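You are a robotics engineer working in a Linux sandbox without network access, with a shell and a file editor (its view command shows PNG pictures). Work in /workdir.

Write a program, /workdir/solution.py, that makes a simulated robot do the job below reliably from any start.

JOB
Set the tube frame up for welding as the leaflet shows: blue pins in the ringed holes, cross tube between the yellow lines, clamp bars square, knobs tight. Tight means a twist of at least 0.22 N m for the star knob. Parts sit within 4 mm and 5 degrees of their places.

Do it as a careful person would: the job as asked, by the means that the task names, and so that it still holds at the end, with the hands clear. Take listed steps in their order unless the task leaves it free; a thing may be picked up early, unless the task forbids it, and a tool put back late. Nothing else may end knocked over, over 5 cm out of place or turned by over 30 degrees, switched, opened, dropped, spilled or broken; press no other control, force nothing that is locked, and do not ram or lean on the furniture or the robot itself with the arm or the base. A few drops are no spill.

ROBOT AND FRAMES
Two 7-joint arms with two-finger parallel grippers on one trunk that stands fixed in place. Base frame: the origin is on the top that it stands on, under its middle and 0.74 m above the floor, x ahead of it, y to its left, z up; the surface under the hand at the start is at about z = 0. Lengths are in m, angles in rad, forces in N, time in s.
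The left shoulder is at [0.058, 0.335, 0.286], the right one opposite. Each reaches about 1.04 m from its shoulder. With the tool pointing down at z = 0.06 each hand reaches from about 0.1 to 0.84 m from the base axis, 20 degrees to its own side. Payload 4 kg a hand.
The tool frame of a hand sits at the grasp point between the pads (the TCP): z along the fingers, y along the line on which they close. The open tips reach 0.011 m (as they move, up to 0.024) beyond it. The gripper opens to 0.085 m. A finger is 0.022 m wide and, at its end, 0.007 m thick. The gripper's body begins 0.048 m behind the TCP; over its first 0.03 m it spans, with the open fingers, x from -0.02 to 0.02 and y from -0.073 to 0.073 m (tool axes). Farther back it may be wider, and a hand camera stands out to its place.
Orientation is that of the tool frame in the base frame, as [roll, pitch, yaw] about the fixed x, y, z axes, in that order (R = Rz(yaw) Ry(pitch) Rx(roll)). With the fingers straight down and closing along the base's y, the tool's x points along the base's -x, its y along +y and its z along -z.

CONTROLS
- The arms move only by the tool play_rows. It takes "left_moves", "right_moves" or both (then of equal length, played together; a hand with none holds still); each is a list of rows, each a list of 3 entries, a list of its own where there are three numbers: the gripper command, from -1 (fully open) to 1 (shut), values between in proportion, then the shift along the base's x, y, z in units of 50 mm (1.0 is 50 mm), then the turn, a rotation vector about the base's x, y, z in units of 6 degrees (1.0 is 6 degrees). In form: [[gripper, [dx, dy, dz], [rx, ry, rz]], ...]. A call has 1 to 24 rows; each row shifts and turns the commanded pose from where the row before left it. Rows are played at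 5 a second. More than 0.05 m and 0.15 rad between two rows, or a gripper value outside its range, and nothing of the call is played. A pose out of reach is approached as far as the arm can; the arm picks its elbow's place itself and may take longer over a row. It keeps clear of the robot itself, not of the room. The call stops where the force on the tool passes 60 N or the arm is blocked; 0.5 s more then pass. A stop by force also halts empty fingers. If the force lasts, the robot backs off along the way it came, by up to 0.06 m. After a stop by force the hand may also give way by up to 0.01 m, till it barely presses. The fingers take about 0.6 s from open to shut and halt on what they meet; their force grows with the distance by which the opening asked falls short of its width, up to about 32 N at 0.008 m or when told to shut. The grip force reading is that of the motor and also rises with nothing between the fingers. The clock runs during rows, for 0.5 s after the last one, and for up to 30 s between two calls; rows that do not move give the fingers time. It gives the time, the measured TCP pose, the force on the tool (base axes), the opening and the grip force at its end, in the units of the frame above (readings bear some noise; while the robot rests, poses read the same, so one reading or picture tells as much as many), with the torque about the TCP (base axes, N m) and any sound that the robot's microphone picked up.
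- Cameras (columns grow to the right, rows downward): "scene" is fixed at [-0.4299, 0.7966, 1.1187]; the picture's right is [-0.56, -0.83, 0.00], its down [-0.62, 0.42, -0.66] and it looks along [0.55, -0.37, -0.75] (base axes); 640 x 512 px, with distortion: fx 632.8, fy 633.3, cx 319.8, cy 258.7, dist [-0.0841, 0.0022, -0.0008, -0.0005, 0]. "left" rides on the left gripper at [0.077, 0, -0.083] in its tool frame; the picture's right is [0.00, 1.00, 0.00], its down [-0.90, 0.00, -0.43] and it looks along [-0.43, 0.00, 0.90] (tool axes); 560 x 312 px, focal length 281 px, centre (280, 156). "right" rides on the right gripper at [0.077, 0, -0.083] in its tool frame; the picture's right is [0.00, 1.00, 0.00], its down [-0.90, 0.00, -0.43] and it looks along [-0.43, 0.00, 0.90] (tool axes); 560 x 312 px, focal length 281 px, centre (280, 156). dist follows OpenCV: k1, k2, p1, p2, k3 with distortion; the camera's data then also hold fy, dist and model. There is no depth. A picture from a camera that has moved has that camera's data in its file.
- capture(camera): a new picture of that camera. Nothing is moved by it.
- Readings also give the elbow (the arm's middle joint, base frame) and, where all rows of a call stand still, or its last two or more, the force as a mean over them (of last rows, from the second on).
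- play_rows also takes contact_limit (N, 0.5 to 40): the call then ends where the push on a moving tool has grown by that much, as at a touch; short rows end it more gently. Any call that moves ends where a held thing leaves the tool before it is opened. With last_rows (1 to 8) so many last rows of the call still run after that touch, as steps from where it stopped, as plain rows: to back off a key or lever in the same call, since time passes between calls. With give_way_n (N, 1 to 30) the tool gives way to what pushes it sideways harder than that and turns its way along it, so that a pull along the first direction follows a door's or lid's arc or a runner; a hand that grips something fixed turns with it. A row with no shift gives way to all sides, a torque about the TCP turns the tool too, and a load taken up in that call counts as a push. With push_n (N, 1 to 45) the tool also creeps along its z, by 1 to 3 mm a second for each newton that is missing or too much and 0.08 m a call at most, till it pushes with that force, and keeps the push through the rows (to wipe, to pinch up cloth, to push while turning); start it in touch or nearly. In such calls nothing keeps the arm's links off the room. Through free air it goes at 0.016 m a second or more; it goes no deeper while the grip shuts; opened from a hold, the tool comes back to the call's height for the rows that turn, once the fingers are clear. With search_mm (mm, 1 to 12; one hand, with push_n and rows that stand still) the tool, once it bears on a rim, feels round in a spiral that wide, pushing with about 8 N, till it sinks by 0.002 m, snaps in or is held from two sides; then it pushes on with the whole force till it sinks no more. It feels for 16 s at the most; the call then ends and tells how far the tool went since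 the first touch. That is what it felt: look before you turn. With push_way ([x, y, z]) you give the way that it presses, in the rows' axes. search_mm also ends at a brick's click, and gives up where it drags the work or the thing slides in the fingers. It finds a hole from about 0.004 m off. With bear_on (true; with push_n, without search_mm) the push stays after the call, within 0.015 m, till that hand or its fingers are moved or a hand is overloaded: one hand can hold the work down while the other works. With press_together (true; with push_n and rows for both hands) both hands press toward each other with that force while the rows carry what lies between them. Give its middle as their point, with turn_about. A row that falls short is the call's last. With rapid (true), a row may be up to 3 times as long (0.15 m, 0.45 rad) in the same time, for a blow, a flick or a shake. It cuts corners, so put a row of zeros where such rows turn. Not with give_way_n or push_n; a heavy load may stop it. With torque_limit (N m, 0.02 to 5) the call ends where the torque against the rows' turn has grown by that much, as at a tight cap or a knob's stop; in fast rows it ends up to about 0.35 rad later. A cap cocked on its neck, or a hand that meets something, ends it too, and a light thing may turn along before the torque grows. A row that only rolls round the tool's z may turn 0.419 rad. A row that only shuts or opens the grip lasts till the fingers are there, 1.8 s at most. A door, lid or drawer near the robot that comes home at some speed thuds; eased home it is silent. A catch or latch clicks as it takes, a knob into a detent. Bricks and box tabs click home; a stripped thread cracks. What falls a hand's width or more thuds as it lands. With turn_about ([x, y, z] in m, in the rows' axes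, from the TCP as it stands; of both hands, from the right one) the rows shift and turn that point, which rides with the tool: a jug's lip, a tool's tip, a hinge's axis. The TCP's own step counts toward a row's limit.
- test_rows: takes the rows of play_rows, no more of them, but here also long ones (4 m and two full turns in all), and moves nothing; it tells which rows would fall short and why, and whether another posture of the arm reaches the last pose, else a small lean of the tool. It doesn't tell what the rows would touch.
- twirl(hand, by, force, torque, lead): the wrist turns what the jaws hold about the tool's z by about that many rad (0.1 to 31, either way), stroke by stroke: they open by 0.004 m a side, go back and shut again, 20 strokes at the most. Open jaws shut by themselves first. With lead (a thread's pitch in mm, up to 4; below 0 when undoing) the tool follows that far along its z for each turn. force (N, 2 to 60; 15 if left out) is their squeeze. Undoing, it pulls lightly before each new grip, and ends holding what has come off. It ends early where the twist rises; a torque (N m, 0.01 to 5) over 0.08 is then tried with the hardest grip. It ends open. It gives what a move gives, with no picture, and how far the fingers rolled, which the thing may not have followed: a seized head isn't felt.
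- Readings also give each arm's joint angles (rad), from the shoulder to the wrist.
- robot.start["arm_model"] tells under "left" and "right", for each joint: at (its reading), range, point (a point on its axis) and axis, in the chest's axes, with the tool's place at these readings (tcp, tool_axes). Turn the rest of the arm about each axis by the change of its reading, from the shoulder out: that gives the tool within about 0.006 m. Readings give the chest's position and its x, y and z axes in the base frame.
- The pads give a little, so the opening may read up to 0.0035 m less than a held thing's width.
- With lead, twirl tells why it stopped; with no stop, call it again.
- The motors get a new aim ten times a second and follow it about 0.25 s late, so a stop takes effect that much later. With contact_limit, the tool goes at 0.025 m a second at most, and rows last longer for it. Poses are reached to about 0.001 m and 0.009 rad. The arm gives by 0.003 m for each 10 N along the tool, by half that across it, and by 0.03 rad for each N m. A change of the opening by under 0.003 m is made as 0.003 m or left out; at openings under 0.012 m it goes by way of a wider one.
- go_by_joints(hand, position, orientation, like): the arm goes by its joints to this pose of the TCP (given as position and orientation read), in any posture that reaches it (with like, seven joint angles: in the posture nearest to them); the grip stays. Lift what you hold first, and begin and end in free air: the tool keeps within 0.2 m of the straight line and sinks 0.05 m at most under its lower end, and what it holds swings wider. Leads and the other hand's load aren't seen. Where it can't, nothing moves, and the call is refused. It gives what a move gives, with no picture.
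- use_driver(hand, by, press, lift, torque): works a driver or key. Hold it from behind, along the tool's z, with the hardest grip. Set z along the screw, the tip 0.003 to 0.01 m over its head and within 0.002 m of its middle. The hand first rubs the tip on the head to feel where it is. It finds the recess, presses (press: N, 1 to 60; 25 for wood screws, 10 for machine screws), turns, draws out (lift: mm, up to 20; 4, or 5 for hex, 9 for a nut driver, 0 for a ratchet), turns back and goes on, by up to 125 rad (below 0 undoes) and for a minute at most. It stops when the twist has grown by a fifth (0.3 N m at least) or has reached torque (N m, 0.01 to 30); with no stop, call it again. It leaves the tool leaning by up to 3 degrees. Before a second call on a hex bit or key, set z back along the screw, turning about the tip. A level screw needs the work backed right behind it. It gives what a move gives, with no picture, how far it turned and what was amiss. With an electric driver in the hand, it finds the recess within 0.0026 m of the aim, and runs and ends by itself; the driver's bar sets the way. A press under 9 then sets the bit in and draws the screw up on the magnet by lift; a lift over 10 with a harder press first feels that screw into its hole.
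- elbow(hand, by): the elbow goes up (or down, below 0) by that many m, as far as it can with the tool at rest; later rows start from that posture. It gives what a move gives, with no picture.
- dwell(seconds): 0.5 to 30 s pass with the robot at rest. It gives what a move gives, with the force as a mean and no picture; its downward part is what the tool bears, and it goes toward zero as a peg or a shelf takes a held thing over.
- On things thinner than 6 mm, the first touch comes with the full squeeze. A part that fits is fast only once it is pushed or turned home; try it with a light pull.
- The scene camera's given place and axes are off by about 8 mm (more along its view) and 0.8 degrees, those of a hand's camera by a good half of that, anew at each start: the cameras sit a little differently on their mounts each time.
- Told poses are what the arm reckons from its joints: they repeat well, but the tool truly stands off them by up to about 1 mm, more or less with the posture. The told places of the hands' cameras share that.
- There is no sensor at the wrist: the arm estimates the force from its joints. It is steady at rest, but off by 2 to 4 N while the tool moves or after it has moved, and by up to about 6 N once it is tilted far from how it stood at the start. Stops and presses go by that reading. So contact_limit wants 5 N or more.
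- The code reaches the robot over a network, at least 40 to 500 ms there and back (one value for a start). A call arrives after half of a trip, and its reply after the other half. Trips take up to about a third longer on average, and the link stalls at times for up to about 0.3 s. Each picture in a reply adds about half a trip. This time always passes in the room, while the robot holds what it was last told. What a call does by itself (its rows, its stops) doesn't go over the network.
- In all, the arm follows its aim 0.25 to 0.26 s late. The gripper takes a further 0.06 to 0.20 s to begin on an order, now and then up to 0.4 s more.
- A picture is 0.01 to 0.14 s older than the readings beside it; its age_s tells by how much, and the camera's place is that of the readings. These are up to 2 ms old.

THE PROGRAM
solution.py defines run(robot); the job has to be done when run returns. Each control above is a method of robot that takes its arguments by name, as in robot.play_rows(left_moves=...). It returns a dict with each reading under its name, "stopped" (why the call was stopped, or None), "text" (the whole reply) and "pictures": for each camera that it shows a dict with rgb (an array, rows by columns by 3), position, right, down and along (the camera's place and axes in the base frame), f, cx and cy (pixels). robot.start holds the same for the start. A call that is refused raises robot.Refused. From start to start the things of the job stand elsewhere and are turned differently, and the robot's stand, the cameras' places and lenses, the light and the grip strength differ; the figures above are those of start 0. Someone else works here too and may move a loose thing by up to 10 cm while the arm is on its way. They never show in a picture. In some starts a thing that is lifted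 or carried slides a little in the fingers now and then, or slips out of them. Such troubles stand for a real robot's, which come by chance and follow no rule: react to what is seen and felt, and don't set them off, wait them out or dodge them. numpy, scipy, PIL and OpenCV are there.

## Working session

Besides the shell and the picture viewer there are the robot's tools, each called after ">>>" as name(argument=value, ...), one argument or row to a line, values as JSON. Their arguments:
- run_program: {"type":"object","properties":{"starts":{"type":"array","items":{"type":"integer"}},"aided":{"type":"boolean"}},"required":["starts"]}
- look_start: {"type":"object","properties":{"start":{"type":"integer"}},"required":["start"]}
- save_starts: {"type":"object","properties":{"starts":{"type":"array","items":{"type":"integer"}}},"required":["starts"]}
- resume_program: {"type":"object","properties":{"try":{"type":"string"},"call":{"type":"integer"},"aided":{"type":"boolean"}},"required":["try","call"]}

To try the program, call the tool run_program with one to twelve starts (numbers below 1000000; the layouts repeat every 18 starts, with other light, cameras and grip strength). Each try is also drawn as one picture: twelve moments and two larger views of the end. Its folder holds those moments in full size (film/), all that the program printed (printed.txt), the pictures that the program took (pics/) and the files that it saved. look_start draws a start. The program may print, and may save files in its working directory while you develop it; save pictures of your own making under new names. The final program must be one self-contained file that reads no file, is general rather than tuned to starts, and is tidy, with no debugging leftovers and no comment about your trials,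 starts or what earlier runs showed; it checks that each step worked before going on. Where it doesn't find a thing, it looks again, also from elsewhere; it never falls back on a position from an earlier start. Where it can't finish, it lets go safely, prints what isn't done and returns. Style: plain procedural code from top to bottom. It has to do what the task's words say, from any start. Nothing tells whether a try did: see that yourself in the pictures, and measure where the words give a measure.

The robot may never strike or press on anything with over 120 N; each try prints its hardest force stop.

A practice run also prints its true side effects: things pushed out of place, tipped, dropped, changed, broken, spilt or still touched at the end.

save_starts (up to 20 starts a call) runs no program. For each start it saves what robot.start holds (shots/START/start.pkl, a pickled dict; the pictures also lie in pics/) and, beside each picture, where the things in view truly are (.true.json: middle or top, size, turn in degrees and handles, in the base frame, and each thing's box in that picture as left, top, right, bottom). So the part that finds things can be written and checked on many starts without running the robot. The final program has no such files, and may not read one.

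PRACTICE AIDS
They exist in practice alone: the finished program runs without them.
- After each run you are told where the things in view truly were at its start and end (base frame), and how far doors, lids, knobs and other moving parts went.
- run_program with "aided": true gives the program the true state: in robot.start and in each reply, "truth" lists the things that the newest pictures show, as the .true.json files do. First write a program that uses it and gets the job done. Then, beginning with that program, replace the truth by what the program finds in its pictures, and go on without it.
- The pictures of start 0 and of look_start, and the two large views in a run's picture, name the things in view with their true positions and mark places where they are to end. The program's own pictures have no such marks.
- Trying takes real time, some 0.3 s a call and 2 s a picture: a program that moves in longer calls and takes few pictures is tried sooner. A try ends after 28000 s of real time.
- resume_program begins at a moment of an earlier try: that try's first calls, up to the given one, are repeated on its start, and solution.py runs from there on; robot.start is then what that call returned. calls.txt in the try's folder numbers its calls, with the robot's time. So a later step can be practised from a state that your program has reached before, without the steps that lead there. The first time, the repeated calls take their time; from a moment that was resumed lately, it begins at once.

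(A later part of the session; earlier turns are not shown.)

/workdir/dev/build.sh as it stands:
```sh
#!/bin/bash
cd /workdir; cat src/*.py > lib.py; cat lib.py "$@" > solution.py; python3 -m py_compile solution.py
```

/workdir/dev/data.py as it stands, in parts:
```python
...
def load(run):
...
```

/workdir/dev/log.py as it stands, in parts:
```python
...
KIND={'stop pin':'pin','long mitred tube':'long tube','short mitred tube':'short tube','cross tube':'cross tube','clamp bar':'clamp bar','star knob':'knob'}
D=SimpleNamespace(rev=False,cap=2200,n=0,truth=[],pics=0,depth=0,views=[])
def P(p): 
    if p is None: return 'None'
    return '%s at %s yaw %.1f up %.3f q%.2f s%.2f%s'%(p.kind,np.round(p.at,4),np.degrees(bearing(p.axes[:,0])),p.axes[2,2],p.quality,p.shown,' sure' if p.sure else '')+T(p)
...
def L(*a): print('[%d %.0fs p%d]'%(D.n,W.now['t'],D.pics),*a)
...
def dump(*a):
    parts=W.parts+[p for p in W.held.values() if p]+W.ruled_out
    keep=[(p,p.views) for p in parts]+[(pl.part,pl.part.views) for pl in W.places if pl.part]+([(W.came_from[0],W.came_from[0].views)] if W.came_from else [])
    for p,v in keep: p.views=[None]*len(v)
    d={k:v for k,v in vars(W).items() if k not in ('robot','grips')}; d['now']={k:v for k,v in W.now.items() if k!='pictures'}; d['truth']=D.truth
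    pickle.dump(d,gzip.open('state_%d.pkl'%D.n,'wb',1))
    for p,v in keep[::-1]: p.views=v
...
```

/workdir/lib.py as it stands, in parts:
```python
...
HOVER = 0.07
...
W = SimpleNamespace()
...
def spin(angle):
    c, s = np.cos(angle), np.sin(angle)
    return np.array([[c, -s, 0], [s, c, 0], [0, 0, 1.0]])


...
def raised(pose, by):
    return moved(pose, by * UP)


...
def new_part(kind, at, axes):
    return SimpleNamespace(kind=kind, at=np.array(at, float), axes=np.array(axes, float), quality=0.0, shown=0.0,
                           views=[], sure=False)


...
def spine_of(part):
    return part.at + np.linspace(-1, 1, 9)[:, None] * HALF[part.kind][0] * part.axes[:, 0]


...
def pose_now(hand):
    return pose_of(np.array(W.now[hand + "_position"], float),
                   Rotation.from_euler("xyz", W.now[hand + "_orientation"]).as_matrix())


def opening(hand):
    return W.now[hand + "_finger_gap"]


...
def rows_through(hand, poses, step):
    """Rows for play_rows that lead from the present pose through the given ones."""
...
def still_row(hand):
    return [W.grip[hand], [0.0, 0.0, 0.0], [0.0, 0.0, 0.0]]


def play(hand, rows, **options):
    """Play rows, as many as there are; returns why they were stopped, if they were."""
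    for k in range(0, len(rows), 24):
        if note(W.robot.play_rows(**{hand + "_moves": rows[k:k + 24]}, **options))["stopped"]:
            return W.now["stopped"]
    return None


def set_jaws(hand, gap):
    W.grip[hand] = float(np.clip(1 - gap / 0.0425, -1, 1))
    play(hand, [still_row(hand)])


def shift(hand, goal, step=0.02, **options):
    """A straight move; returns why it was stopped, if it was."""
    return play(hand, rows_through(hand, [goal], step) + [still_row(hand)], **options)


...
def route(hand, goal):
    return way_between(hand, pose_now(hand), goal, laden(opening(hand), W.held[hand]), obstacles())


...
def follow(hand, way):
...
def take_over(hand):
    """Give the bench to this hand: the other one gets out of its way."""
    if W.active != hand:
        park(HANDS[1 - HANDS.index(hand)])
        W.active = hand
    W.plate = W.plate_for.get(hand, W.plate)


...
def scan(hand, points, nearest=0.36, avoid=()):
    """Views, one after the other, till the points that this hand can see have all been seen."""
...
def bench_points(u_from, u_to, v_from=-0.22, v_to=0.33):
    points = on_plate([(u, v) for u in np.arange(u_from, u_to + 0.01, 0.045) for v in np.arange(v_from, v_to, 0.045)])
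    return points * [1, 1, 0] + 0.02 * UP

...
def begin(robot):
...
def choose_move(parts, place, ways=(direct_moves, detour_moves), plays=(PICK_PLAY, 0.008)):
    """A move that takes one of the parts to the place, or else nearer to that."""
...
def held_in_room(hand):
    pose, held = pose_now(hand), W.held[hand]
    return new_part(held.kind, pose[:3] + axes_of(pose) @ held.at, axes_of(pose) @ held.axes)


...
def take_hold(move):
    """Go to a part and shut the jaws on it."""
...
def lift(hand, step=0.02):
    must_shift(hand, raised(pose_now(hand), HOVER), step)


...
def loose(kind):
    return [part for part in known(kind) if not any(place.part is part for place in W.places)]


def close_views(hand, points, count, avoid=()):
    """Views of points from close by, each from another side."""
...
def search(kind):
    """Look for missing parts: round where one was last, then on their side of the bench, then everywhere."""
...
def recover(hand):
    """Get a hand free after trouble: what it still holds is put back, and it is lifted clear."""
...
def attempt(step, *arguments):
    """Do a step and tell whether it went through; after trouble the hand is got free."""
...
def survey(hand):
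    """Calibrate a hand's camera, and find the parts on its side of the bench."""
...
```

```bash
cd /workdir && awk '/^\[704 /,/^\[735 /' runs/017_start46/printed.txt | cut -c1-260 | head -30; grep -n "recover" runs/017_start46/printed.txt runs/017_start55/printed.txt | cut -c1-200; sed -n 715,725p runs/017_start46/calls.txt | cut -c1-200
```

```text
[704 1227s p110]   check OK [0.1 0.3 0.  3. ] cross tube at [0.3792 0.0286 0.046 ] yaw -12.8 up 1.000 q0.71 s0.79 sure | err [ 0.2  0.6 -0. ] mm tilt 0 yaw 167.0
[704 1227s p110]   check OK [1.4 0.9 0.  3.2] clamp bar at [ 0.3639 -0.0436  0.061 ] yaw -13.2 up 1.000 q0.71 s0.83 sure | err [1.9 0.4 0. ] mm tilt 0 yaw -103.0
[704 1227s p110] MOVE knob [0.075 0.   ] right cost 2.07 pick [ 0.5547 -0.3319  0.0302  0.8395  0.8    -0.    ] put [ 0.2017  0.0684  0.0348 -0.2266 -0.7708  0.    ] play 0.016 DETOUR cpu 7.1
[714 1255s p111]   again knob at [ 0.5645 -0.3184  0.012 ] yaw 174.0 up -1.000 q1.00 s1.00 sure | err [-0.5  2.6 -0. ] mm tilt 180 yaw -42.0
Trouble: the knob was not gripped.
[722 1265s p111] recover right [ 0.5557 -0.3307  0.0302  0.8376  0.803   0.0016] 0.0328
[724 1269s p111] examine knob at [ 0.5645 -0.3184  0.012 ] yaw 174.0 up -1.000 q1.00 s1.00 | err [-5.5 -0.4 -0. ] mm tilt 180 yaw -28.0
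[733 1283s p113]    -> knob at [ 0.5686 -0.3174  0.012 ] yaw -172.0 up -1.000 q1.00 s1.00 sure | err [-1.4  0.6 -0. ] mm tilt 180 yaw -28.0
[733 1283s p113] MOVE knob [0.075 0.   ] right cost 2.28 pick [ 0.5544 -0.3227  0.0302  0.4542  0.8    -0.    ] put [ 0.2024  0.0711  0.0348 -0.2266 -0.7708 -0.    ] play 0.016 DETOUR cpu 7.1
[741 1304s p114]   again knob at [ 0.5691 -0.3166  0.012 ] yaw -171.6 up -1.000 q1.00 s1.00 sure | err [-0.9  1.4 -0. ] mm tilt 180 yaw -28.0
Trouble: the knob was not gripped.
[749 1314s p114] recover right [ 0.5552 -0.3229  0.0304  0.4626  0.801   0.0004] 0.0328
[751 1317s p114] examine knob at [ 0.5691 -0.3166  0.012 ] yaw -171.6 up -1.000 q1.00 s1.00 | err [-3.9 -2.6 -0. ] mm tilt 180 yaw -40.0
[759 1328s p116]    -> knob at [ 0.5718 -0.3137  0.012 ] yaw 176.3 up -1.000 q0.99 s1.00 sure | err [-1.2  0.3 -0. ] mm tilt 180 yaw -40.0
[759 1328s p116] MOVE knob [0.075 0.   ] right cost 1.92 pick [ 0.5572 -0.3094  0.0302 -0.3779  0.8     0.    ] put [ 0.2017  0.0684  0.0348 -0.2266 -0.7708  0.    ] play 0.016 DETOUR cpu 7.3
[765 1346s p117]   again knob at [ 0.5723 -0.3134  0.012 ] yaw 175.5 up -1.000 q0.99 s1.00 sure | err [-0.7  0.6 -0. ] mm tilt 180 yaw -40.0
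Trouble: the knob was not gripped.
[769 1352s p117] recover right [ 0.5586 -0.3094  0.0306 -0.4046  0.8     0.0086] 0.0328
[771 1356s p117] examine knob at [ 0.5723 -0.3134  0.012 ] yaw 175.5 up -1.000 q0.99 s1.00 | err [-6.7  3.6 -0. ] mm tilt 180 yaw -21.0
[779 1369s p119]    -> knob at [ 0.5781 -0.3167  0.012 ] yaw -165.2 up -1.000 q0.99 s1.00 sure | err [-0.9  0.3 -0. ] mm tilt 180 yaw -21.0
[779 1369s p119] MOVE knob [0.075 0.   ] left cost 2.51 pick [ 0.5546 -0.3168  0.026   3.0851 -1.15   -0.    ] put [ 0.1977  0.0693  0.0432  2.915   0.4208 -0.    ] play 0.016 DETOUR cpu 7.7
[790 1398s p120]   again knob at [ 0.5781 -0.3138  0.012 ] yaw -164.9 up -1.000 q0.99 s1.00 sure | err [-0.9  3.2 -0. ] mm tilt 180 yaw -21.0
Trouble: the knob was not gripped.
[798 1409s p120] recover left [ 0.5544 -0.3144  0.0263  3.0836 -1.152  -0.0106] 0.0316
[800 1412s p120] examine knob at [ 0.5781 -0.3138  0.012 ] yaw -164.9 up -1.000 q0.99 s1.00 | err [-2.9  8.2 -0. ] mm tilt 180 yaw -20.0
[810 1428s p122]    -> knob at [ 0.58   -0.3187  0.012 ] yaw -164.5 up -1.000 q0.94 s1.00 sure | err [-1.   3.3 -0. ] mm tilt 180 yaw -20.0
[810 1428s p122] MOVE knob [0.075 0.   ] left cost 3.95 pick [ 0.5648 -0.3194  0.0302 -0.0436  0.8    -0.    ] put [ 0.1869  0.0553  0.0332 -0.6526 -0.6993  0.5236] play 0.016 DETOUR cpu 21.9
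[814 1454s p123]   again knob at [ 0.5798 -0.319   0.012 ] yaw -164.5 up -1.000 q0.94 s1.00 sure | err [-1.2  3.  -0. ] mm tilt 180 yaw -20.0
Trouble: the knob was not gripped.
[822 1465s p123] recover left [ 0.5651 -0.3204  0.0308 -0.0366  0.801  -0.0016] 0.0324
runs/017_start46/printed.txt:112:[465 692s p68] recover right [ 0.3335 -0.4807  0.0979  2.8976  0.194  -0.0016] 0.0
runs/017_start46/printed.txt:125:[512 762s p74] recover right [ 0.4125 -0.2179  0.1291  3.0196  0.199  -0.0006] 0.0
runs/017_start46/printed.txt:146:[591 864s p90] recover right [ 0.4529 -0.1138  0.1327  2.8976  0.002  -0.0004] 0.0
runs/017_start46/printed.txt:173:[671 1176s p102] recover right [ 0.4888 -0.2986  0.1135  1.1376  0.003   0.0004] 0.0
runs/017_start46/printed.txt:183:[722 1265s p111] recover right [ 0.5557 -0.3307  0.0302  0.8376  0.803   0.0016] 0.0328
runs/017_start46/printed.txt:189:[749 1314s p114] recover right [ 0.5552 -0.3229  0.0304  0.4626  0.801   0.0004] 0.0328
runs/017_start46/printed.txt:195:[769 1352s p117] recover right [ 0.5586 -0.3094  0.0306 -0.4046  0.8     0.0086] 0.0328
runs/017_start46/printed.txt:201:[798 1409s p120] recover left [ 0.5544 -0.3144  0.0263  3.0836 -1.152  -0.0106] 0.0316
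runs/017_start46/printed.txt:207:[822 1465s p123] recover left [ 0.5651 -0.3204  0.0308 -0.0366  0.801  -0.0016] 0.0324
runs/017_start46/printed.txt:213:[846 1510s p126] recover left [ 0.5739 -0.3213  0.034  -0.1956  0.805  -0.0056] 0.0208
runs/017_start46/printed.txt:219:[875 1573s p129] recover right [ 0.5718 -0.3279  0.0306  0.0976  0.801   0.0076] 0.0328
runs/017_start46/printed.txt:225:[908 1642s p132] recover left [ 0.5729 -0.3179  0.0274  2.8696 -1.018  -0.0006] 0.0324
runs/017_start46/printed.txt:231:[931 1684s p135] recover left [ 0.5795 -0.3162  0.0299 -0.4256  0.797  -0.0036] 0.0328
runs/017_start55/printed.txt:109:[430 622s p67] recover right [ 0.3951 -0.0505  0.1418  2.9636  0.396  -0.0006] 0.0
runs/017_start55/printed.txt:137:[531 750s p89] recover right [ 0.4521  0.0162  0.1366 -2.8446 -0.003  -0.0016] 0.0
runs/017_start55/printed.txt:166:[617 1093s p106] recover right [ 0.499  -0.0845  0.0311  1.5676  0.801   0.0004] 0.0327
runs/017_start55/printed.txt:172:[638 1135s p109] recover right [ 0.5043 -0.079   0.0306  1.9076  0.801   0.0066] 0.0327
runs/017_start55/printed.txt:178:[662 1178s p112] recover right [ 0.5022 -0.0726  0.0333 -1.2196 -0.796  -0.0016] 0.0314
runs/017_start55/printed.txt:184:[682 1218s p115] recover right [ 0.5031 -0.0712  0.0308  2.2256  0.799  -0.0016] 0.0327
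runs/017_start55/printed.txt:190:[703 1258s p118] recover right [ 0.4986 -0.0644  0.0317 -0.9236 -0.797   0.0056] 0.0327
runs/017_start55/printed.txt:196:[720 1292s p121] recover right [ 0.5012 -0.0586  0.0305 -0.6406 -0.803   0.0066] 0.0327
runs/017_start55/printed.txt:204:[744 1335s p124] recover right [ 0.4946 -0.0518  0.0713  2.4106  0.801  -0.0016] 0.0
runs/017_start55/printed.txt:218:[805 1463s p134] recover left [ 0.4895 -0.0402  0.1006 -0.1836  0.4     0.0056] 0.0
runs/017_start55/printed.txt:227:[826 1489s p139] recover left [ 0.5298 -0.0342  0.0989 -2.5206 -0.005  -0.0016] 0.0587
715 1255.3 s test_rows
716 1257.0 s play_rows
717 1258.1 s play_rows
718 1259.2 s play_rows
719 1260.4 s play_rows
720 1261.5 s play_rows
721 1263.4 s play_rows
722 1265.3 s play_rows
723 1266.5 s play_rows
724 1268.6 s play_rows
725 1268.9 s test_rows
```

```bash
cd /workdir && for s in 47 48; do echo "== $s"; awk '/DROP clamp|DROP knob/{f=1} f' runs/017_start$s/printed.txt | grep -h "Trouble\|Not done\|Traceback\|Error\|SystemExit\|search\|examine\|BAD\|adjust\|MOVE\|fish\|odd\|DROP\|   ->" | sed 's/ pick \[.*\] play/ play/' | cut -c1-170 | head -36; done
```

```text
== 47
[434 584s p67] DROP clamp bar at [0.4867 0.0015 0.1113] yaw -54.0 up 1.000 q0.00 s0.00 | err [-0.3 -0.5  0.3] mm tilt 0 yaw 36.0
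Trouble: the clamp bar slipped out of the right hand.
[438 588s p67] search clamp bar
[662 933s p122] MOVE clamp bar [-0.075  0.   ] left cost 0.34 play 0.016 direct cpu 0.0
[686 970s p125] search clamp bar
Trouble: no clamp bar was found.
[893 1285s p174] search clamp bar
Trouble: no clamp bar was found.
[1126 1639s p226] search clamp bar
Trouble: no clamp bar was found.
[1382 2045s p280] search clamp bar
Trouble: no clamp bar was found.
[1627 2423s p332] search clamp bar
Trouble: no clamp bar was found.
[1857 2784s p383] search clamp bar
[2029 3034s p425] examine clamp bar at [ 0.5178 -0.0062  0.0273] yaw 103.2 up 0.941 q0.69 s0.93 | err [-8.2  0.8 13.3] mm tilt 90 yaw -167.0
Trouble: no clamp bar was found.
Not done: the clamp bar at (0.075, 0.000) on the jig.
Not done: the knob at (-0.075, 0.000) on the jig.
Not done: the knob at (0.075, 0.000) on the jig.
== 48
[756 1038s p139] DROP clamp bar at [ 0.4737 -0.0182  0.1038] yaw 167.5 up 1.000 q0.00 s0.00 | err [ 0.7 -0.2 -0.2] mm tilt 0 yaw -103.0
Trouble: the clamp bar slipped out of the left hand.
[760 1042s p139] search clamp bar
[766 1048s p141] examine clamp bar at [ 0.4836 -0.0415  0.0103] yaw 163.3 up 0.945 q0.98 s1.00 | err [-0.4  0.5 -0.7] mm tilt 26 yaw -107.0
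[772 1052s p143]    -> clamp bar at [ 0.3391 -0.3224  0.005 ] yaw -11.1 up 1.000 q0.98 s1.00 sure | err [ 0.1  0.6 -0. ] mm tilt 0 yaw -101.0
[772 1052s p143]    -> clamp bar at [ 0.4842 -0.0418  0.0102] yaw 163.0 up 0.922 q0.98 s1.00 sure | err [ 0.2  0.2 -0.8] mm tilt 26 yaw -107.0
[781 1062s p146] MOVE clamp bar [-0.075  0.   ] left cost 0.34 play 0.016 direct cpu 0.1
Trouble: no way was found to move the clamp bar.
Trouble: no way was found to move the clamp bar.
Trouble: no way was found to move the clamp bar.
Trouble: no way was found to move the clamp bar.
Trouble: no way was found to move the clamp bar.
Trouble: no way was found to move the clamp bar.
Trouble: no way was found to move the clamp bar.
Trouble: no way was found to move the clamp bar.
Trouble: no way was found to move the clamp bar.
Trouble: no way was found to move the clamp bar.
Trouble: no way was found to move the clamp bar.
Not done: the clamp bar at (0.075, 0.000) on the jig.
Not done: the knob at (-0.075, 0.000) on the jig.
Not done: the knob at (0.075, 0.000) on the jig.
```

```bash
cd /workdir && for s in 49 52; do echo "== $s"; cat runs/017_start$s/printed.txt | grep -h "Trouble\|Not done\|Traceback\|Error\|SystemExit\|search\|examine\|check.*pin\|adjust\|MOVE pin\|DROP\|lowered\|in hand.*pin" | sed 's/ pick \[.*\] play/ play/; s/ yaw [-0-9.]*//g' | cut -c1-150 | awk '/long tube/{exit} {print}' | head -70; done
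```

```text
== 49
DROP mode A
[85 121s p22] MOVE pin [-0.15  0.  ] left cost 0.09 play 0.016 direct cpu 0.6
[101 148s p23] DROP pin at [0.4514 0.2182 0.1145] up 1.000 q0.00 s0.00 | err [-0.6  0.2 -0.5] mm tilt 0
Trouble: the pin slipped out of the left hand.
[105 153s p23] search pin
[111 160s p25] examine pin at [0.4219 0.2804 0.047 ] up 0.975 q0.80 s1.00 | err [-8.7 -2.3 -9.8] mm tilt 90
[123 174s p29] MOVE pin [-0.15  0.  ] left cost 0.21 play 0.016 direct cpu 0.1
Trouble: the fingers met something beside the pin.
[135 191s p30] examine pin at [0.4226 0.2793 0.0526] up 0.973 q0.79 s1.00 | err [-0.6 -1.5 -3.2] mm tilt 90
[141 196s p32] MOVE pin [-0.15  0.  ] left cost 1.84 play 0.016 direct cpu 0.1
[157 225s p34]   in hand [ 3.7 -0.1  0. ] turn [ 0. -0. -0.]  pin at [0.4194 0.3    0.1132] up 1.000 q0.00 s0.00 | err [-5.6 -2.  -6.8] mm tilt 81
[167 255s p34]   lowered [ -1.5   9.    0.8 -46.5  27.   15.1] [1.6, 1.0, 0.0]
[170 258s p35]   check OK [1.8 2.5 0.  0. ] pin at [0.4211 0.2975 0.047 ] up 1.000 q0.83 s1.00 sure | err [ -2.9  -8.5 -10. ] mm tilt 90
[181 274s p38]   check OK [2.7 2.  0.  0. ] pin at [0.4177 0.303  0.047 ] up 1.000 q0.66 s1.00 sure | err [ -6.3  -3.  -10. ] mm tilt 90
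[181 274s p38] MOVE pin [-0.1  0.1] left cost 0.00 play 0.016 direct cpu 0.6
[193 293s p39] DROP pin at [0.4906 0.1119 0.1137] up 1.000 q0.00 s0.00 | err [-0.4 -1.1 -0.3] mm tilt 0
Trouble: the pin slipped out of the left hand.
[197 298s p39] search pin
[203 307s p41] examine pin at [0.4953 0.1385 0.067 ] up 1.000 q0.83 s1.00 | err [-0.7 -0.5  4. ] mm tilt 0
[220 326s p46]   check OK [2.8 2.1 0.  0. ] pin at [0.4177 0.303  0.047 ] up 1.000 q0.65 s1.00 sure | err [ -6.3  -3.  -10. ] mm tilt 90
[220 326s p46] MOVE pin [-0.1  0.1] left cost 0.07 play 0.016 direct cpu 0.1
[237 349s p48]   in hand [-0.9  0.   0. ] turn [ 0. -0.  0.]  pin at [0.5047 0.2278 0.1163] up 1.000 q0.00 s0.00 | err [1.7 0.8 1.3] mm tilt 13
Trouble: the pin would not go down into its place.
[250 375s p49]   in hand [-1.1  0.1  0. ] turn [-0. -0.  0.]  pin at [0.4955 0.1363 0.1342] up 0.976 q0.00 s0.00 | err [ 0.1 -1.  -0.6] mm tilt 1
[257 385s p49]   lowered [ 0.7  0.4 -2.4 -7.  -2.9  0. ] [-1.2, -0.1, -0.9]
[260 389s p49] examine pin at [0.498  0.1381 0.0623] up 0.975 q0.00 s0.00 | err [-0.4 -1.1 -0.5] mm tilt 0
[276 406s p54]   check OK [2.6 2.  0.  0. ] pin at [0.4177 0.3028 0.047 ] up 1.000 q0.66 s1.00 sure | err [ -6.3  -3.2 -10. ] mm tilt 90
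[276 406s p54] MOVE pin [-0.1  0.1] left cost 0.00 play 0.016 direct cpu 0.1
[293 429s p56]   in hand [ 0.5 -0.   0. ] turn [ 0. -0.  0.]  pin at [0.5056 0.2293 0.117 ] up 1.000 q0.00 s0.00 | err [0.6 1.3 4. ] mm tilt 1
Trouble: the pin would not go down into its place.
[303 458s p57]   in hand [-3.9 -0.1  0. ] turn [ 0. -0. -0.]  pin at [0.4992 0.1371 0.1365] up 1.000 q0.00 s0.00 | err [-0.8 -1.9 -1.5] mm tilt 2
[308 466s p57]   lowered [ 0.6 -0.4 -2.3 -1.  -3.7 -7.2] [0.2, -1.6, -2.5]
[311 470s p57] examine pin at [0.5014 0.1398 0.0647] up 1.000 q0.00 s0.00 | err [-0.6 -1.2  1.7] mm tilt 0
[327 490s p62]   check OK [2.7 2.  0.  0. ] pin at [0.4178 0.3029 0.047 ] up 1.000 q0.66 s1.00 sure | err [ -6.2  -3.1 -10. ] mm tilt 90
[327 490s p62] MOVE pin [-0.1  0.1] left cost 0.04 play 0.016 direct cpu 0.1
[345 514s p64]   in hand [-4.6 -0.1  7. ] turn [ 0.  -1.8  0. ]  pin at [0.5063 0.2247 0.1111] up 0.999 q0.00 s0.00 | err [ 0.4 -2.5 -3.9] mm tilt 12
[350 522s p64]   lowered [ 0.3 -1.   0.4  3.5  6.2  1.5] [-3.0, -2.0, 5.4]
[353 526s p65]   check OK [0.8 0.3 0.  0. ] pin at [0.5048 0.2279 0.047 ] up 1.000 q1.00 s1.00 sure | err [ 0.8 -2.1  0. ] mm tilt 0
[362 538s p68]   check OK [2.7 1.9 0.  0. ] pin at [0.4179 0.3029 0.047 ] up 1.000 q0.61 s1.00 sure | err [ -6.1  -3.1 -10. ] mm tilt 90
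[362 538s p68] MOVE pin [-0.1 -0.1] left cost 0.10 play 0.016 direct cpu 0.4
[377 560s p70]   in hand [-0.3 -0.   0. ] turn [-0. -0.  0.]  pin at [0.3102 0.2736 0.1171] up 1.000 q0.00 s0.00 | err [ 0.2 -0.4 -0.9] mm tilt 0
[380 566s p70]   lowered [-0.3  0.  -0.8  7.3  4.1  2.6] [-3.9, -0.9, 6.2]
[383 570s p71]   check OK [0.2 0.1 0.  0. ] pin at [0.3102 0.2735 0.047 ] up 1.000 q1.00 s1.00 sure | err [ 0.2 -0.5 -0. ] mm tilt 0
[383 570s p71] MOVE pin [0.1 0.1] left cost 0.01 play 0.016 direct cpu 0.4
[398 589s p72] DROP pin at [ 0.3376 -0.1041  0.1055] up 1.000 q0.00 s0.00 | err [-0.5 -0.1 -0.5] mm tilt 0
Trouble: the pin slipped out of the left hand.
[402 594s p72] search pin
[409 603s p74] examine pin at [ 0.3365 -0.1059  0.0448] up 0.996 q0.98 s1.00 | err [-1.  -1.4 -4.2] mm tilt 0
[426 624s p79]   check OK [2.9 2.1 0.  0. ] pin at [0.4177 0.3031 0.047 ] up 1.000 q0.65 s1.00 sure | err [ -6.3  -2.9 -10. ] mm tilt 90
[426 624s p79] MOVE pin [0.1 0.1] left cost 0.01 play 0.016 direct cpu 0.3
[442 644s p81]   in hand [-0.7 -0.   0. ] turn [-0. -0. -0.]  pin at [0.4603 0.0346 0.1168] up 1.000 q0.00 s0.00 | err [ 0.3 -1.4 -0.2] mm tilt 0
[447 652s p81]   lowered [ 0.2 -0.5 -0.  -3.5  0.1  0.6] [-1.1, 0.0, 4.5]
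[450 655s p82]   check OK [0.4 0.2 0.  0. ] pin at [0.4602 0.0333 0.047 ] up 1.000 q1.00 s1.00 sure | err [ 0.2 -1.7  0. ] mm tilt 0
[450 655s p82] MOVE pin [ 0.1 -0.1] left cost 0.09 play 0.016 direct cpu 0.2
[464 674s p84]   in hand [-0.1  0.1  0. ] turn [-0. -0.  0.]  pin at [0.2649 0.0785 0.1166] up 1.000 q0.00 s0.00 | err [-1.1 -0.5 -0.4] mm tilt 1
[471 685s p84]   lowered [-0.4 -0.1 -0.9 -2.7 -3.9 -1.5] [-1.7, 0.5, 7.4]
[474 688s p85]   check OK [0.  0.4 0.  0. ] pin at [0.2649 0.0789 0.047 ] up 1.000 q1.00 s1.00 sure | err [-1.1 -0.1 -0. ] mm tilt 0
[474 688s p85] MOVE pin [0.15 0.  ] left cost 0.00 play 0.016 direct cpu 0.1
[490 710s p87]   in hand [ 0.3 -0.  -0. ] turn [-0.  0. -0.]  pin at [0.3515 0.0076 0.1176] up 1.000 q0.00 s0.00 | err [ 0.5 -0.4 -0.4] mm tilt 2
[494 717s p87]   lowered [-0.2  0.4 -0.1 -3.3 -0.  -0.6] [0.5, 1.7, 5.7]
[497 720s p88]   check OK [0.7 0.5 0.  0.1] pin at [0.3511 0.0084 0.047 ] up 1.000 q1.00 s1.00 sure | err [ 0.1 -0.6  0. ] mm tilt 0
[519 755s p90]   lowered [ 0.7 -0.1 -0.3  4.3  2.9  1.5] [-1.6, 0.5, 4.4]
[528 767s p92]   adjust
== 52
DROP mode A
[94 143s p24] MOVE pin [-0.15  0.  ] left cost 0.09 play 0.016 direct cpu 0.6
[108 167s p26]   in hand [ 2.4 -0.   0. ] turn [ 0. -0. -0.]  pin at [0.3254 0.2979 0.1166] up 1.000 q0.00 s0.00 | err [ 2.4 -0.1  2.6] mm tilt 0
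[118 185s p26]   lowered [ 2.1  0.8  2.3 -1.  -5.   5.6] [0.7, 1.0, 1.4]
[121 188s p27]   check OK [0.5 0.9 0.  0. ] pin at [0.3224 0.2986 0.047 ] up 1.000 q1.00 s1.00 sure | err [-0.6  0.6  0. ] mm tilt 0
[121 188s p27] MOVE pin [-0.1  0.1] left cost 0.09 play 0.016 direct cpu 0.5
Trouble: the pin slipped out of the left hand.
[133 206s p28] search pin
[145 221s p32] MOVE pin [-0.1  0.1] left cost 0.09 play 0.016 direct cpu 0.6
[158 239s p34]   in hand [-0.9  0.2  0. ] turn [-0. -0. -0.]  pin at [0.4301 0.2647 0.1163] up 1.000 q0.00 s0.00 | err [ 0.1 -0.3 -0.7] mm tilt 0
[165 250s p34]   lowered [ 0.6 -0.4 -0.3 -3.8  5.4 -1.6] [-1.1, -2.2, 5.0]
[168 253s p35]   check OK [0.1 0.4 0.  0. ] pin at [0.4303 0.2643 0.047 ] up 1.000 q1.00 s1.00 sure | err [ 0.3 -0.7 -0. ] mm tilt 0
[168 253s p35] MOVE pin [-0.1 -0.1] right cost 0.10 play 0.016 direct cpu 0.4
Trouble: the pin slipped out of the right hand.
[186 282s p36] search pin
[192 289s p38] MOVE pin [-0.1 -0.1] right cost 0.00 play 0.016 direct cpu 0.4
[207 313s p40]   in hand [0.3 0.1 0. ] turn [ 0. -0. -0.]  pin at [0.2327 0.2331 0.1173] up 1.000 q0.00 s0.00 | err [-0.3  0.1  0.3] mm tilt 0
[212 321s p40]   lowered [-0.   0.1  0.2 -5.4 -1.8  5.6] [0.2, 0.0, 6.5]
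[215 324s p41]   check OK [0.4 1.  0.  0. ] pin at [0.2313 0.2326 0.047 ] up 1.000 q1.00 s1.00 sure | err [-0.7 -0.4  0. ] mm tilt 0
[215 324s p41] MOVE pin [0.1 0.1] right cost 0.01 play 0.016 direct cpu 0.3
[228 344s p42] DROP pin at [ 0.4801 -0.0183  0.112 ] up 1.000 q0.00 s0.00 | err [ 0.2 -0.3 -0. ] mm tilt 1
Trouble: the pin slipped out of the right hand.
[232 349s p42] search pin
[244 361s p46] examine pin at [0.5414 0.0059 0.011 ] up -1.000 q0.97 s1.00 | err [-0.6 -0.1  0. ] mm tilt 180
[259 382s p50] MOVE pin [0.1 0.1] right cost 0.03 play 0.016 direct cpu 0.3
[280 413s p52]   in hand [-0.6 -0.1 -0. ] turn [0. 0. 0.]  pin at [0.4611 0.0665 0.1177] up 1.000 q0.00 s0.00 | err [  1.1   0.6 -16.3] mm tilt 179
[287 424s p52]   lowered [ 0.3  0.5 -0.1  3.6 -2.   5.5] [-2.9, -1.9, 5.4]
[290 427s p53]   check OK [0.4 0.3 0.  0. ] pin at [0.4604 0.0667 0.047 ] up 1.000 q0.82 s1.00 sure | err [  0.4  -0.3 -16. ] mm tilt 180
[290 427s p53] MOVE pin [ 0.1 -0.1] right cost 0.10 play 0.016 direct cpu 0.2
[308 453s p55]   in hand [0.3 0.1 0. ] turn [-0. -0.  0.]  pin at [0.2624 0.036  0.1172] up 1.000 q0.00 s0.00 | err [0.4 0.1 0.2] mm tilt 0
[315 464s p55]   lowered [ 0.1  0.1  0.1 -1.4 -0.9 -1.6] [-2.0, -1.4, 5.6]
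[318 468s p56]   check OK [0.1 0.5 0.  0. ] pin at [0.2626 0.0353 0.047 ] up 1.000 q1.00 s1.00 sure | err [-0.4 -0.7 -0. ] mm tilt 0
[318 468s p56] MOVE pin [0.15 0.  ] right cost 0.09 play 0.016 direct cpu 0.1
[332 488s p57] DROP pin at [ 0.4118 -0.1495  0.1061] up 1.000 q0.00 s0.00 | err [-0.2 -0.5  0.1] mm tilt 0
Trouble: the pin slipped out of the right hand.
[336 493s p57] search pin
[342 502s p59] examine pin at [ 0.4109 -0.1275  0.0483] up 1.000 q0.89 s1.00 | err [-0.2 -0.5 -0.7] mm tilt 0
[356 521s p63] MOVE pin [0.15 0.  ] right cost 0.03 play 0.016 direct cpu 0.1
[371 541s p65]   in hand [0.  0.2 0. ] turn [-0. -0. -0.]  pin at [0.3703 0.0016 0.1168] up 1.000 q0.00 s0.00 | err [ 0.4 -0.4 -0.2] mm tilt 0
[374 547s p65]   lowered [0.3 0.7 0.2 3.2 2.1 1.7] [-1.6, 0.7, 6.3]
[377 551s p66]   check OK [0.  0.4 0.  0. ] pin at [0.3692 0.0014 0.047 ] up 1.000 q1.00 s1.00 sure | err [-0.8 -0.6 -0. ] mm tilt 0
[403 592s p68]   lowered [ 0.7 -0.4  0.1 -2.1 -2.   1.4] [-0.2, 0.8, 5.3]
```

```bash
cd /workdir && awk '/^\[244 /,/^\[280 /' runs/017_start52/printed.txt | cut -c1-220 | head -30; for s in 51 54 53; do echo "== $s"; cat runs/017_start$s/printed.txt | grep -h "Trouble\|Traceback\|Error\|SystemExit\|search\|examine\|BAD.*pin\|MOVE\|DROP\|   ->.* tilt [1-9][0-9]" | sed 's/ pick \[.*\] play/ play/; s/ yaw [-0-9.]*//g' | cut -c1-130 | uniq -c | head -34; done
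```

```text
[244 361s p46] examine pin at [0.5414 0.0059 0.011 ] yaw -180.0 up -1.000 q0.97 s1.00 | err [-0.6 -0.1  0. ] mm tilt 180 yaw 1.0
[253 373s p48]    -> pin at [ 0.3914 -0.0889  0.033 ] yaw -0.0 up 1.000 q1.00 s1.00 sure | err [-0.6  0.1  0. ] mm tilt 0 yaw -80.0
[253 373s p48]    -> pin at [ 0.412 -0.203  0.033] yaw -0.0 up 1.000 q1.00 s1.00 sure | err [0. 0. 0.] mm tilt 0 yaw -80.0
[253 373s p48]    -> pin at [0.5412 0.0061 0.011 ] yaw 0.0 up 1.000 q0.94 s1.00 sure | err [ -0.8   0.1 -16. ] mm tilt 180 yaw 1.0
[253 373s p48] review
[259 382s p50] MOVE pin [0.1 0.1] right cost 0.03 pick [ 0.5412  0.0061  0.0277  0.     -0.     -0.    ] put [ 0.4607  0.0663  0.0637  0.155  -0.      0.    ] play 0.016 direct cpu 0.3
[268 399s p51]   again pin at [0.5424 0.0064 0.011 ] yaw -2.2 up 1.000 q0.94 s1.00 sure | err [  0.4   0.4 -16. ] mm tilt 180 yaw 1.0
[276 409s p51]   picked gap 0.0247 held [0.0001 0.     0.0165]
[280 413s p52]   in hand [-0.6 -0.1 -0. ] turn [0. 0. 0.]  pin at [0.4611 0.0665 0.1177] yaw 8.7 up 1.000 q0.00 s0.00 | err [  1.1   0.6 -16.3] mm tilt 179 yaw 9.0
== 51
      1 DROP mode A
      1 [77 97s p21] MOVE pin [-0.15  0.  ] left cost 0.15 play 0.016 direct cpu 0.6
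      1 [102 132s p24] MOVE pin [-0.1  0.1] left cost 0.09 play 0.016 direct cpu 0.5
      1 [115 150s p25] DROP pin at [0.4406 0.254  0.1136] up 1.000 q0.00 s0.00 | err [ 0.7  1.  -0.4] mm tilt 1
      1 Trouble: the pin slipped out of the left hand.
      1 [119 154s p25] search pin
      1 [131 169s p29] examine pin at [0.5072 0.1461 0.0097] up 0.943 q0.71 s1.00 | err [  1.4 -11.4 -10.8] mm tilt 90
      1 [148 192s p33] examine pin at [0.5036 0.156  0.0305] up 0.979 q0.77 s1.00 | err [-3.1 -0.9  9.7] mm tilt 90
      1 [154 198s p35]    -> pin at [0.5072 0.1484 0.0169] up 0.994 q0.83 s1.00 sure | err [ 0.  -7.5 -4. ] mm tilt 90
      1 [160 204s p37] MOVE pin [-0.1  0.1] left cost 0.09 play 0.016 direct cpu 0.5
      1 [185 241s p40] MOVE pin [-0.1 -0.1] right cost 0.19 play 0.016 direct cpu 0.4
      1 [213 285s p43] MOVE pin [0.1 0.1] right cost 0.00 play 0.016 direct cpu 0.3
      1 [233 310s p46] MOVE pin [ 0.1 -0.1] right cost 0.00 play 0.016 direct cpu 0.2
      1 [247 330s p47] DROP pin at [ 0.4006 -0.0071  0.1086] up 1.000 q0.00 s0.00 | err [ 0.5 -0.1 -0.4] mm tilt 0
      1 Trouble: the pin slipped out of the right hand.
      1 [251 335s p47] search pin
      1 [268 353s p52] examine pin at [0.398  0.0043 0.0201] up 0.789 q0.75 s1.00 | err [1.  0.8 0.8] mm tilt 90
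      1 [274 358s p54]    -> pin at [0.5072 0.1484 0.0169] up 0.994 q0.83 s1.00 sure | err [ 0.  -7.5 -4. ] mm tilt 90
      1 [274 358s p54]    -> pin at [0.3987 0.0043 0.0203] up 0.789 q0.75 s1.00 sure | err [0.7 0.5 1. ] mm tilt 90
      1 [280 367s p56] MOVE pin [ 0.1 -0.1] right cost 0.12 play 0.016 direct cpu 0.2
      1 Trouble: the pin would not go down into its place.
      1 [316 431s p59] examine pin at [0.5042 0.1512 0.0172] up 0.993 q0.00 s0.00 | err [-6.9 -4.7 -2.7] mm tilt 90
      1 [322 439s p61]    -> pin at [0.3987 0.0043 0.0203] up 0.789 q0.75 s1.00 sure | err [0.7 0.5 1. ] mm tilt 90
      1 [322 439s p61]    -> pin at [0.5111 0.147  0.0098] up 0.907 q0.74 s1.00 sure | err [-4.3 -9.3 -9.5] mm tilt 90
      1 [329 446s p63] MOVE pin [ 0.1 -0.1] right cost 0.63 play 0.016 direct cpu 0.3
      1 Trouble: the fingers met something beside the pin.
      1 [342 467s p64] examine pin at [0.5129 0.1481 0.0098] up 0.907 q0.74 s1.00 | err [ -2.5   0.3 -10.5] mm tilt 90
      1 [351 480s p66] search pin
      1 [354 484s p67] examine pin at [0.5111 0.1402 0.033 ] up 1.000 q0.85 s1.00 | err [-0.9 -7.8 12. ] mm tilt 90
      1 [360 488s p69]    -> pin at [0.3987 0.0043 0.0203] up 0.789 q0.75 s1.00 sure | err [0.7 0.5 1. ] mm tilt 90
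      1 [360 488s p69]    -> pin at [0.5121 0.1399 0.0155] up -0.999 q0.75 s1.00 sure | err [ 0.4 -8.3 10.5] mm tilt 90
      1 [360 488s p69] MOVE pin [ 0.1 -0.1] right cost 2.32 play 0.016 direct cpu 0.3
      1 Trouble: the pin was not gripped.
      1 [372 502s p70] examine pin at [0.3994 0.0034 0.0203] up 0.789 q0.75 s1.00 | err [-4.6 -1.4  1. ] mm tilt 90
== 54
      1 DROP mode A
      1 [91 129s p24] examine pin at [ 0.3972 -0.1035  0.033 ] up 1.000 q0.86 s1.00 | err [-1.8  0.5  0. ] mm tilt 0
      1 [99 139s p26] MOVE pin [-0.15  0.  ] left cost 0.21 play 0.016 direct cpu 0.6
      1 [117 166s p27] DROP pin at [0.3574 0.2699 0.1141] up 1.000 q0.00 s0.00 | err [-0.5 -0.2  0.1] mm tilt 0
      1 Trouble: the pin slipped out of the left hand.
      1 [121 171s p27] search pin
      1 [127 178s p29] examine pin at [0.3674 0.1822 0.047 ] up 1.000 q0.79 s1.00 | err [ -0.6   6.2 -10. ] mm tilt 90
      1 [359 568s p81] MOVE pin [-0.15  0.  ] left cost 0.21 play 0.016 direct cpu 0.5
      1 [378 595s p84] MOVE pin [-0.1  0.1] left cost 0.09 play 0.016 direct cpu 0.4
      1 [403 629s p87] MOVE pin [-0.1 -0.1] right cost 0.19 play 0.016 direct cpu 0.3
      1 [421 659s p88] DROP pin at [0.3684 0.1853 0.1128] up 1.000 q0.00 s0.00 | err [-0.6  0.4 -0.2] mm tilt 0
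      1 Trouble: the pin slipped out of the right hand.
      1 [425 664s p88] search pin
      1 [432 673s p90] examine pin at [0.2859 0.2332 0.0456] up 0.987 q0.79 s1.00 | err [-10.6   6.4 -11.3] mm tilt 90
      1 [439 679s p92]    -> pin at [0.4016 0.1712 0.0463] up 0.777 q0.81 s1.00 | err [ 7.5  7.2 -8.9] mm tilt 90
      1 [439 679s p92]    -> pin at [0.2876 0.2327 0.0515] up 0.999 q0.74 s1.00 sure | err [-8.7  4.9 -5.5] mm tilt 90
      1 [439 679s p92] examine pin at [0.4016 0.1712 0.0463] up 0.777 q0.81 s1.00 | err [ 7.5  7.2 -8.9] mm tilt 90
      1 [446 690s p94]    -> pin at [0.2876 0.2327 0.0515] up 0.999 q0.74 s1.00 sure | err [-8.7  4.9 -5.5] mm tilt 90
      1 [675 1072s p143] MOVE pin [-0.1 -0.1] right cost 0.31 play 0.016 direct cpu 0.1
      1 Trouble: the pin is no longer where it was.
      1 [687 1092s p144] examine pin at [0.2904 0.2317 0.0512] up 0.971 q0.79 s1.00 | err [-6.2  1.9 -5.6] mm tilt 90
      1 [694 1101s p146]    -> pin at [0.3968 0.1732 0.052 ] up -0.639 q0.95 s1.00 | err [-4.1 14.1  8.1] mm tilt 90
      1 [694 1101s p146]    -> pin at [0.2873 0.2316 0.047 ] up -1.000 q0.68 s1.00 sure | err [-8.7  3.6  6. ] mm tilt 90
      1 [694 1101s p146] examine pin at [0.3968 0.1732 0.052 ] up -0.639 q0.95 s1.00 | err [-4.1 14.1  8.1] mm tilt 90
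      1 [700 1107s p148]    -> pin at [0.2873 0.2316 0.047 ] up -1.000 q0.68 s1.00 sure | err [-8.7  3.6  6. ] mm tilt 90
      1 [700 1107s p148] search pin
      1 [722 1138s p155] examine pin at [0.3982 0.1741 0.047 ] up 1.000 q0.71 s1.00 | err [ -0.8   9.1 -10. ] mm tilt 90
      1 [728 1143s p157]    -> pin at [0.2873 0.2316 0.047 ] up -1.000 q0.68 s1.00 sure | err [-8.7  3.6  6. ] mm tilt 90
      1 [728 1143s p157]    -> pin at [0.399  0.1721 0.047 ] up 1.000 q0.68 s1.00 sure | err [ -0.    7.1 -10. ] mm tilt 90
      1 [728 1143s p157] MOVE pin [-0.1 -0.1] right cost 0.10 play 0.016 direct cpu 0.2
      1 Trouble: the fingers met something beside the pin.
      1 [740 1156s p158] examine pin at [0.3972 0.1725 0.047 ] up 1.000 q0.68 s1.00 | err [ -2.8   0.5 -10. ] mm tilt 90
      1 [746 1161s p160]    -> pin at [0.2873 0.2316 0.047 ] up -1.000 q0.68 s1.00 sure | err [-8.7  3.6  6. ] mm tilt 90
      1 [746 1161s p160]    -> pin at [0.3995 0.1802 0.0472] up 0.884 q0.74 s1.00 sure | err [-4.   9.4 -8.9] mm tilt 90
== 53
      1 DROP mode B
      1 [88 135s p22] examine pin at [ 0.2966 -0.1004  0.0349] up 0.998 q1.00 s1.00 | err [-0.7  0.1  1.9] mm tilt 0
      1 [97 152s p24] MOVE pin [-0.15  0.  ] left cost 0.09 play 0.016 direct cpu 0.5
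      1 [124 190s p27] MOVE pin [-0.1  0.1] left cost 0.05 play 0.016 direct cpu 0.5
      1 [146 223s p30] MOVE pin [-0.1 -0.1] right cost 0.19 play 0.016 direct cpu 0.4
      1 [176 274s p33] MOVE pin [0.1 0.1] right cost 0.09 play 0.016 direct cpu 0.4
      1 [196 304s p36] MOVE pin [ 0.1 -0.1] right cost 0.09 play 0.016 direct cpu 0.2
      1 [221 343s p39] MOVE pin [0.15 0.  ] right cost 0.09 play 0.016 direct cpu 0.1
      1 [246 380s p42] MOVE long tube (0, 0.0775) left cost 0.47 play 0.016 direct cpu 0.1
      1 [280 435s p46] MOVE long tube (0, 0.0775) left cost 0.09 play 0.016 direct cpu 0.0
      1 [301 465s p49] MOVE long tube (0, -0.0775) left cost 1.91 play 0.008 direct cpu 0.2
      1 [332 524s p53] MOVE short tube (0.1275, 0) left cost 0.52 play 0.016 direct cpu 0.1
      1 [354 560s p56] MOVE short tube (-0.1275, 0) left cost 0.74 play 0.016 direct cpu 0.0
      1 [382 603s p59] examine cross tube at [0.5403 0.3961 0.0078] up 0.997 q1.00 s1.00 | err [ 0.3  1.1 -2.2] mm tilt 0
      1 [391 616s p61] MOVE cross tube (0, 0) left cost 0.13 play 0.016 direct cpu 0.1
      1 [417 660s p66] MOVE clamp bar [-0.075  0.   ] left cost 0.25 play 0.016 direct cpu 0.1
      1 [431 680s p67] DROP clamp bar at [ 0.3377 -0.2266  0.081 ] up 1.000 q0.00 s0.00 | err [ 0.7  0.4 -0. ] mm tilt 0
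      1 Trouble: the clamp bar slipped out of the left hand.
      1 [435 685s p67] search clamp bar
      1 [442 695s p69] MOVE clamp bar [-0.075  0.   ] left cost 0.12 play 0.016 direct cpu 0.1
      1 [462 727s p72] MOVE clamp bar [0.075 0.   ] right cost 0.49 play 0.016 direct cpu 0.1
      1 [476 749s p73] DROP clamp bar at [ 0.3229 -0.2957  0.0831] up 1.000 q0.00 s0.00 | err [-0.1  0.3  0.1] mm tilt 0
      1 Trouble: the clamp bar slipped out of the right hand.
      1 [480 755s p73] search clamp bar
      1 [486 763s p75] MOVE clamp bar [0.075 0.   ] left cost 0.34 play 0.016 direct cpu 0.1
      1 [522 820s p80] MOVE knob [-0.075  0.   ] right cost 0.11 play 0.016 direct cpu 0.8
      1 [542 856s p81] DROP knob at [0.4974 0.0143 0.1146] up 1.000 q0.00 s0.00 | err [-0.6  1.3 -0.4] mm tilt 1
      1 Trouble: the knob slipped out of the right hand.
      1 [546 862s p81] search knob
      1 [564 886s p86] examine knob at [0.5239 0.0019 0.012 ] up 1.000 q0.76 s1.00 | err [-2.1  0.9 -2. ] mm tilt 172
      1 [572 898s p88]    -> knob at [0.5249 0.001  0.012 ] up -1.000 q0.97 s1.00 sure | err [-1.1 -0.  -2. ] mm tilt 172
      1 [572 898s p88] MOVE knob [-0.075  0.   ] right cost 0.01 play 0.016 direct cpu 1.0
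      1 [602 1132s p91] MOVE knob [0.075 0.   ] left cost 2.83 play 0.016 DETOUR cpu 9.7
      1 Trouble: the knob was not gripped.
```

```bash
cd /workdir && python - <<'E'
import glob,re,gzip,pickle,sys
import numpy as np
for f in sorted(glob.glob('runs/0[01]*/printed.txt')):
    ls=open(f).read().split('\n'); pick=None; drop=False
    for i,l in enumerate(ls):
        m=re.search(r'MOVE (.*?) [\[(].*pick \[(.*?)\] put \[(.*?)\]',l)
        if m: kind=m[1]; pick=np.array(m[2].split(),float); put=np.array(m[3].split(),float); drop=False
        if 'DROP ' in l and 'mode' not in l: drop=True
        if 'slipped out' in l and not drop and pick is not None:
            r=re.search(r'recover \w+ \[(.*?)\]',ls[i+1])
            if r:
                p=np.array(r[1].split(),float)
                print(f.split('/')[1],kind,'from pick %.3f up %.3f, to put %.3f'%(np.linalg.norm(p[:2]-pick[:2]),p[2]-pick[2],np.linalg.norm(p[:2]-put[:2])))
d=pickle.load(gzip.open(sorted(glob.glob('runs/017_start54/state_*.pkl'))[-1]))
for t in d['truth'][:3]: print(t)
E
cat dev/off.py
```

```text
015_start23 clamp bar from pick 0.001 up 0.071, to put 0.379
015_start23 knob from pick 0.213 up 0.094, to put 0.307
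015_start24 pin from pick 0.002 up 0.055, to put 0.281
016_start38 pin from pick 0.001 up 0.070, to put 0.214
016_start38 long tube from pick 0.100 up 0.122, to put 0.372
016_start40 pin from pick 0.001 up 0.050, to put 0.417
016_start45 long tube from pick 0.001 up 0.049, to put 0.419
017_start46 clamp bar from pick 0.001 up 0.071, to put 0.586
017_start48 pin from pick 0.110 up 0.077, to put 0.110
017_start48 pin from pick 0.001 up 0.071, to put 0.232
017_start50 pin from pick 0.001 up 0.044, to put 0.458
017_start50 long tube from pick 0.030 up 0.101, to put 0.446
017_start52 pin from pick 0.000 up 0.064, to put 0.343
017_start52 pin from pick 0.000 up 0.050, to put 0.434
017_start55 knob from pick 0.002 up 0.041, to put 0.373
017_start55 knob from pick 0.002 up 0.069, to put 0.452
{'name': 'stop pin', 'centre': [0.398, -0.046, 0.025], 'size': [0.025, 0.025, 0.038], 'yaw': -90.0, 'tilt': 0, 'foot_top_z': [0.006, 0.044]}
{'name': 'stop pin', 'centre': [0.296, 0.327, 0.039], 'size': [0.025, 0.025, 0.038], 'yaw': -32.0, 'tilt': 0, 'foot_top_z': [0.02, 0.058]}
{'name': 'stop pin', 'centre': [0.212, 0.258, 0.046], 'size': [0.025, 0.025, 0.038], 'yaw': 131.0, 'tilt': 81, 'foot_top_z': [0.03, 0.063]}
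import sys; sys.path.insert(0,'/workdir/dev')
from data import *
import json,re
def pics(run):
    fs=sorted(glob.glob(f'/workdir/runs/{run}/pics/*.png'),key=lambda f:(int(f.split('/')[-1].split('_')[0]),f))
    return [f for f in fs if not f.split('/')[-1].startswith('000')]
def vw(f,gap=0.032):
    j=json.load(open(f[:-4]+'.json')); j['rgb']=cv2.imread(f)[...,::-1].copy()
    return make_view(j,'left' if 'left' in f else 'right',gap)
def setup(run):
    r=R(); r.start=pickle.load(open('/workdir/shots/0/start.pkl','rb')); begin(r)
    fs=pics(run); txt=open(f'/workdir/runs/{run}/printed.txt').read()
    num=lambda s:np.array([float(x) for x in s.split()])
    for p,h,a,b in re.findall(r'p(\d+)\] calibrated (\w+) \[(.*?)\] \[(.*?)\]',txt):
        W.plate=W.plate_for[h]=num(a); W.mount[h]=num(b); p=int(p)
        W.white[h]=plate_colour([vw(f,.085) for f in fs[p-7:p]])
    m=re.search(r'survey leaflet \[(.*?)\]',txt); W.leaflet=num(m.group(1)) if m else None
    return [None]+fs
```

```bash
cd /workdir && cat > dev/collect.py <<'E'

# ---- dev: collect pictures of fallen parts
D.cap=2600
def raw(v): return dict(hand=v.hand,gap=v.gap,png=cv2.imencode('.png',v.rgb)[1],position=v.told_at,right=v.told_axes[:,0],down=v.told_axes[:,1],along=v.told_axes[:,2],f=v.f,cx=v.centre[0],cy=v.centre[1])
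def drop_one(place,rng):
    move=choose_move([p for p in loose(place.kind)],place); hand=move.hand
    take_hold(move); lift(hand,0.012)
    way=route(hand,raised(move.put,HOVER))
    if way is None: way=raised(pose_now(hand),0.02)[None]
    k=int(rng.integers(0,len(way))); follow(hand,way[:k])
    if place.kind!='pin' or k==0:
        tilt=np.array([0,0,0.03,0,rng.uniform(-.7,.5) if place.kind!='clamp bar' else 0,rng.choice([-1,1])*rng.uniform(.3,.75)])
        shift(hand,raised(pose_now(hand),0.04)); shift(hand,pose_now(hand)+tilt); rows=[still_row(hand)]
    else: rows=rows_through(hand,way[k:k+2],0.04)
    for r in rows: r[0]=float(1-(opening(hand)+0.02)/0.0425)
    L('DROP',P(held_in_room(hand))); D.spots.append((place.kind,held_in_room(hand).at)); W.held[hand]=None
    play(hand,rows); set_jaws(hand,0.04)
    p=pose_now(hand); p[4:]=0; p[2]=max(p[2],.16); shift(hand,p)
def _collect(robot):
    rng=np.random.default_rng(int(np.asarray(robot.start['pictures']['scene']['rgb']).sum())); D.spots=[]
    begin(robot)
    for hand in ('right','left'): survey(hand)
    first=[np.array(p.at) for p in W.parts]; homes=[(p.kind,p.at.copy(),p.axes.copy()) for p in W.parts]
    order=[p for p in W.places if p.kind=='knob']+[p for p in W.places if p.kind=='clamp bar']+[p for p in W.places if p.kind=='pin'][:5]
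    for place in order: attempt(drop_one,place,rng)
    allt={}
    def gather():
        for t in D.truth:
            if KIND.get(t['name']) in ('pin','knob','clamp bar'):
                for k in [k for k in allt if k[0]==t['name'] and np.linalg.norm(np.subtract(k[1],t['centre']))<.012]: del allt[k]
                allt[(t['name'],tuple(t['centre']))]=t
    take_over('right'); far=[]
    global look
    _look=look
    def look(h):
        v=_look(h); v.truth=D.truth; gather(); return v
    far=scan('right',bench_points(-0.25,0.6),0.3)
    out=[]
    for t in list(allt.values()):
        c=np.array(t['centre']); kind=KIND[t['name']]
        if t['tilt']<3 and min(np.linalg.norm((c-f)[:2]) for f in first)<.004: continue
        if kind=='clamp bar' and (t['tilt']<3 or t['tilt']>177): continue
        part=new_part(kind,c+rng.normal(0,.004,3),spin(np.radians(t['yaw']+90)))
        try: views=close_views('right',spine_of(part),4)
        except Trouble as e: L('views',e); recover('right'); continue
        L('sample',t,len(views))
        out.append(dict(kind=kind,t=t,views=[raw(v) for v in views],truths=[v.truth for v in views]))
    pickle.dump(dict(samples=out,far=[raw(v) for v in far],far_truths=[v.truth for v in far],homes=homes,plate=W.plate,plate_for=W.plate_for,mount=W.mount,white=W.white,leaflet=W.leaflet,heights=W.heights,all=list(allt.values())),open('fallen.pkl','wb'))
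_run=_collect
E
dev/build.sh dev/log.py dev/collect.py
```

```text
(no output)
```

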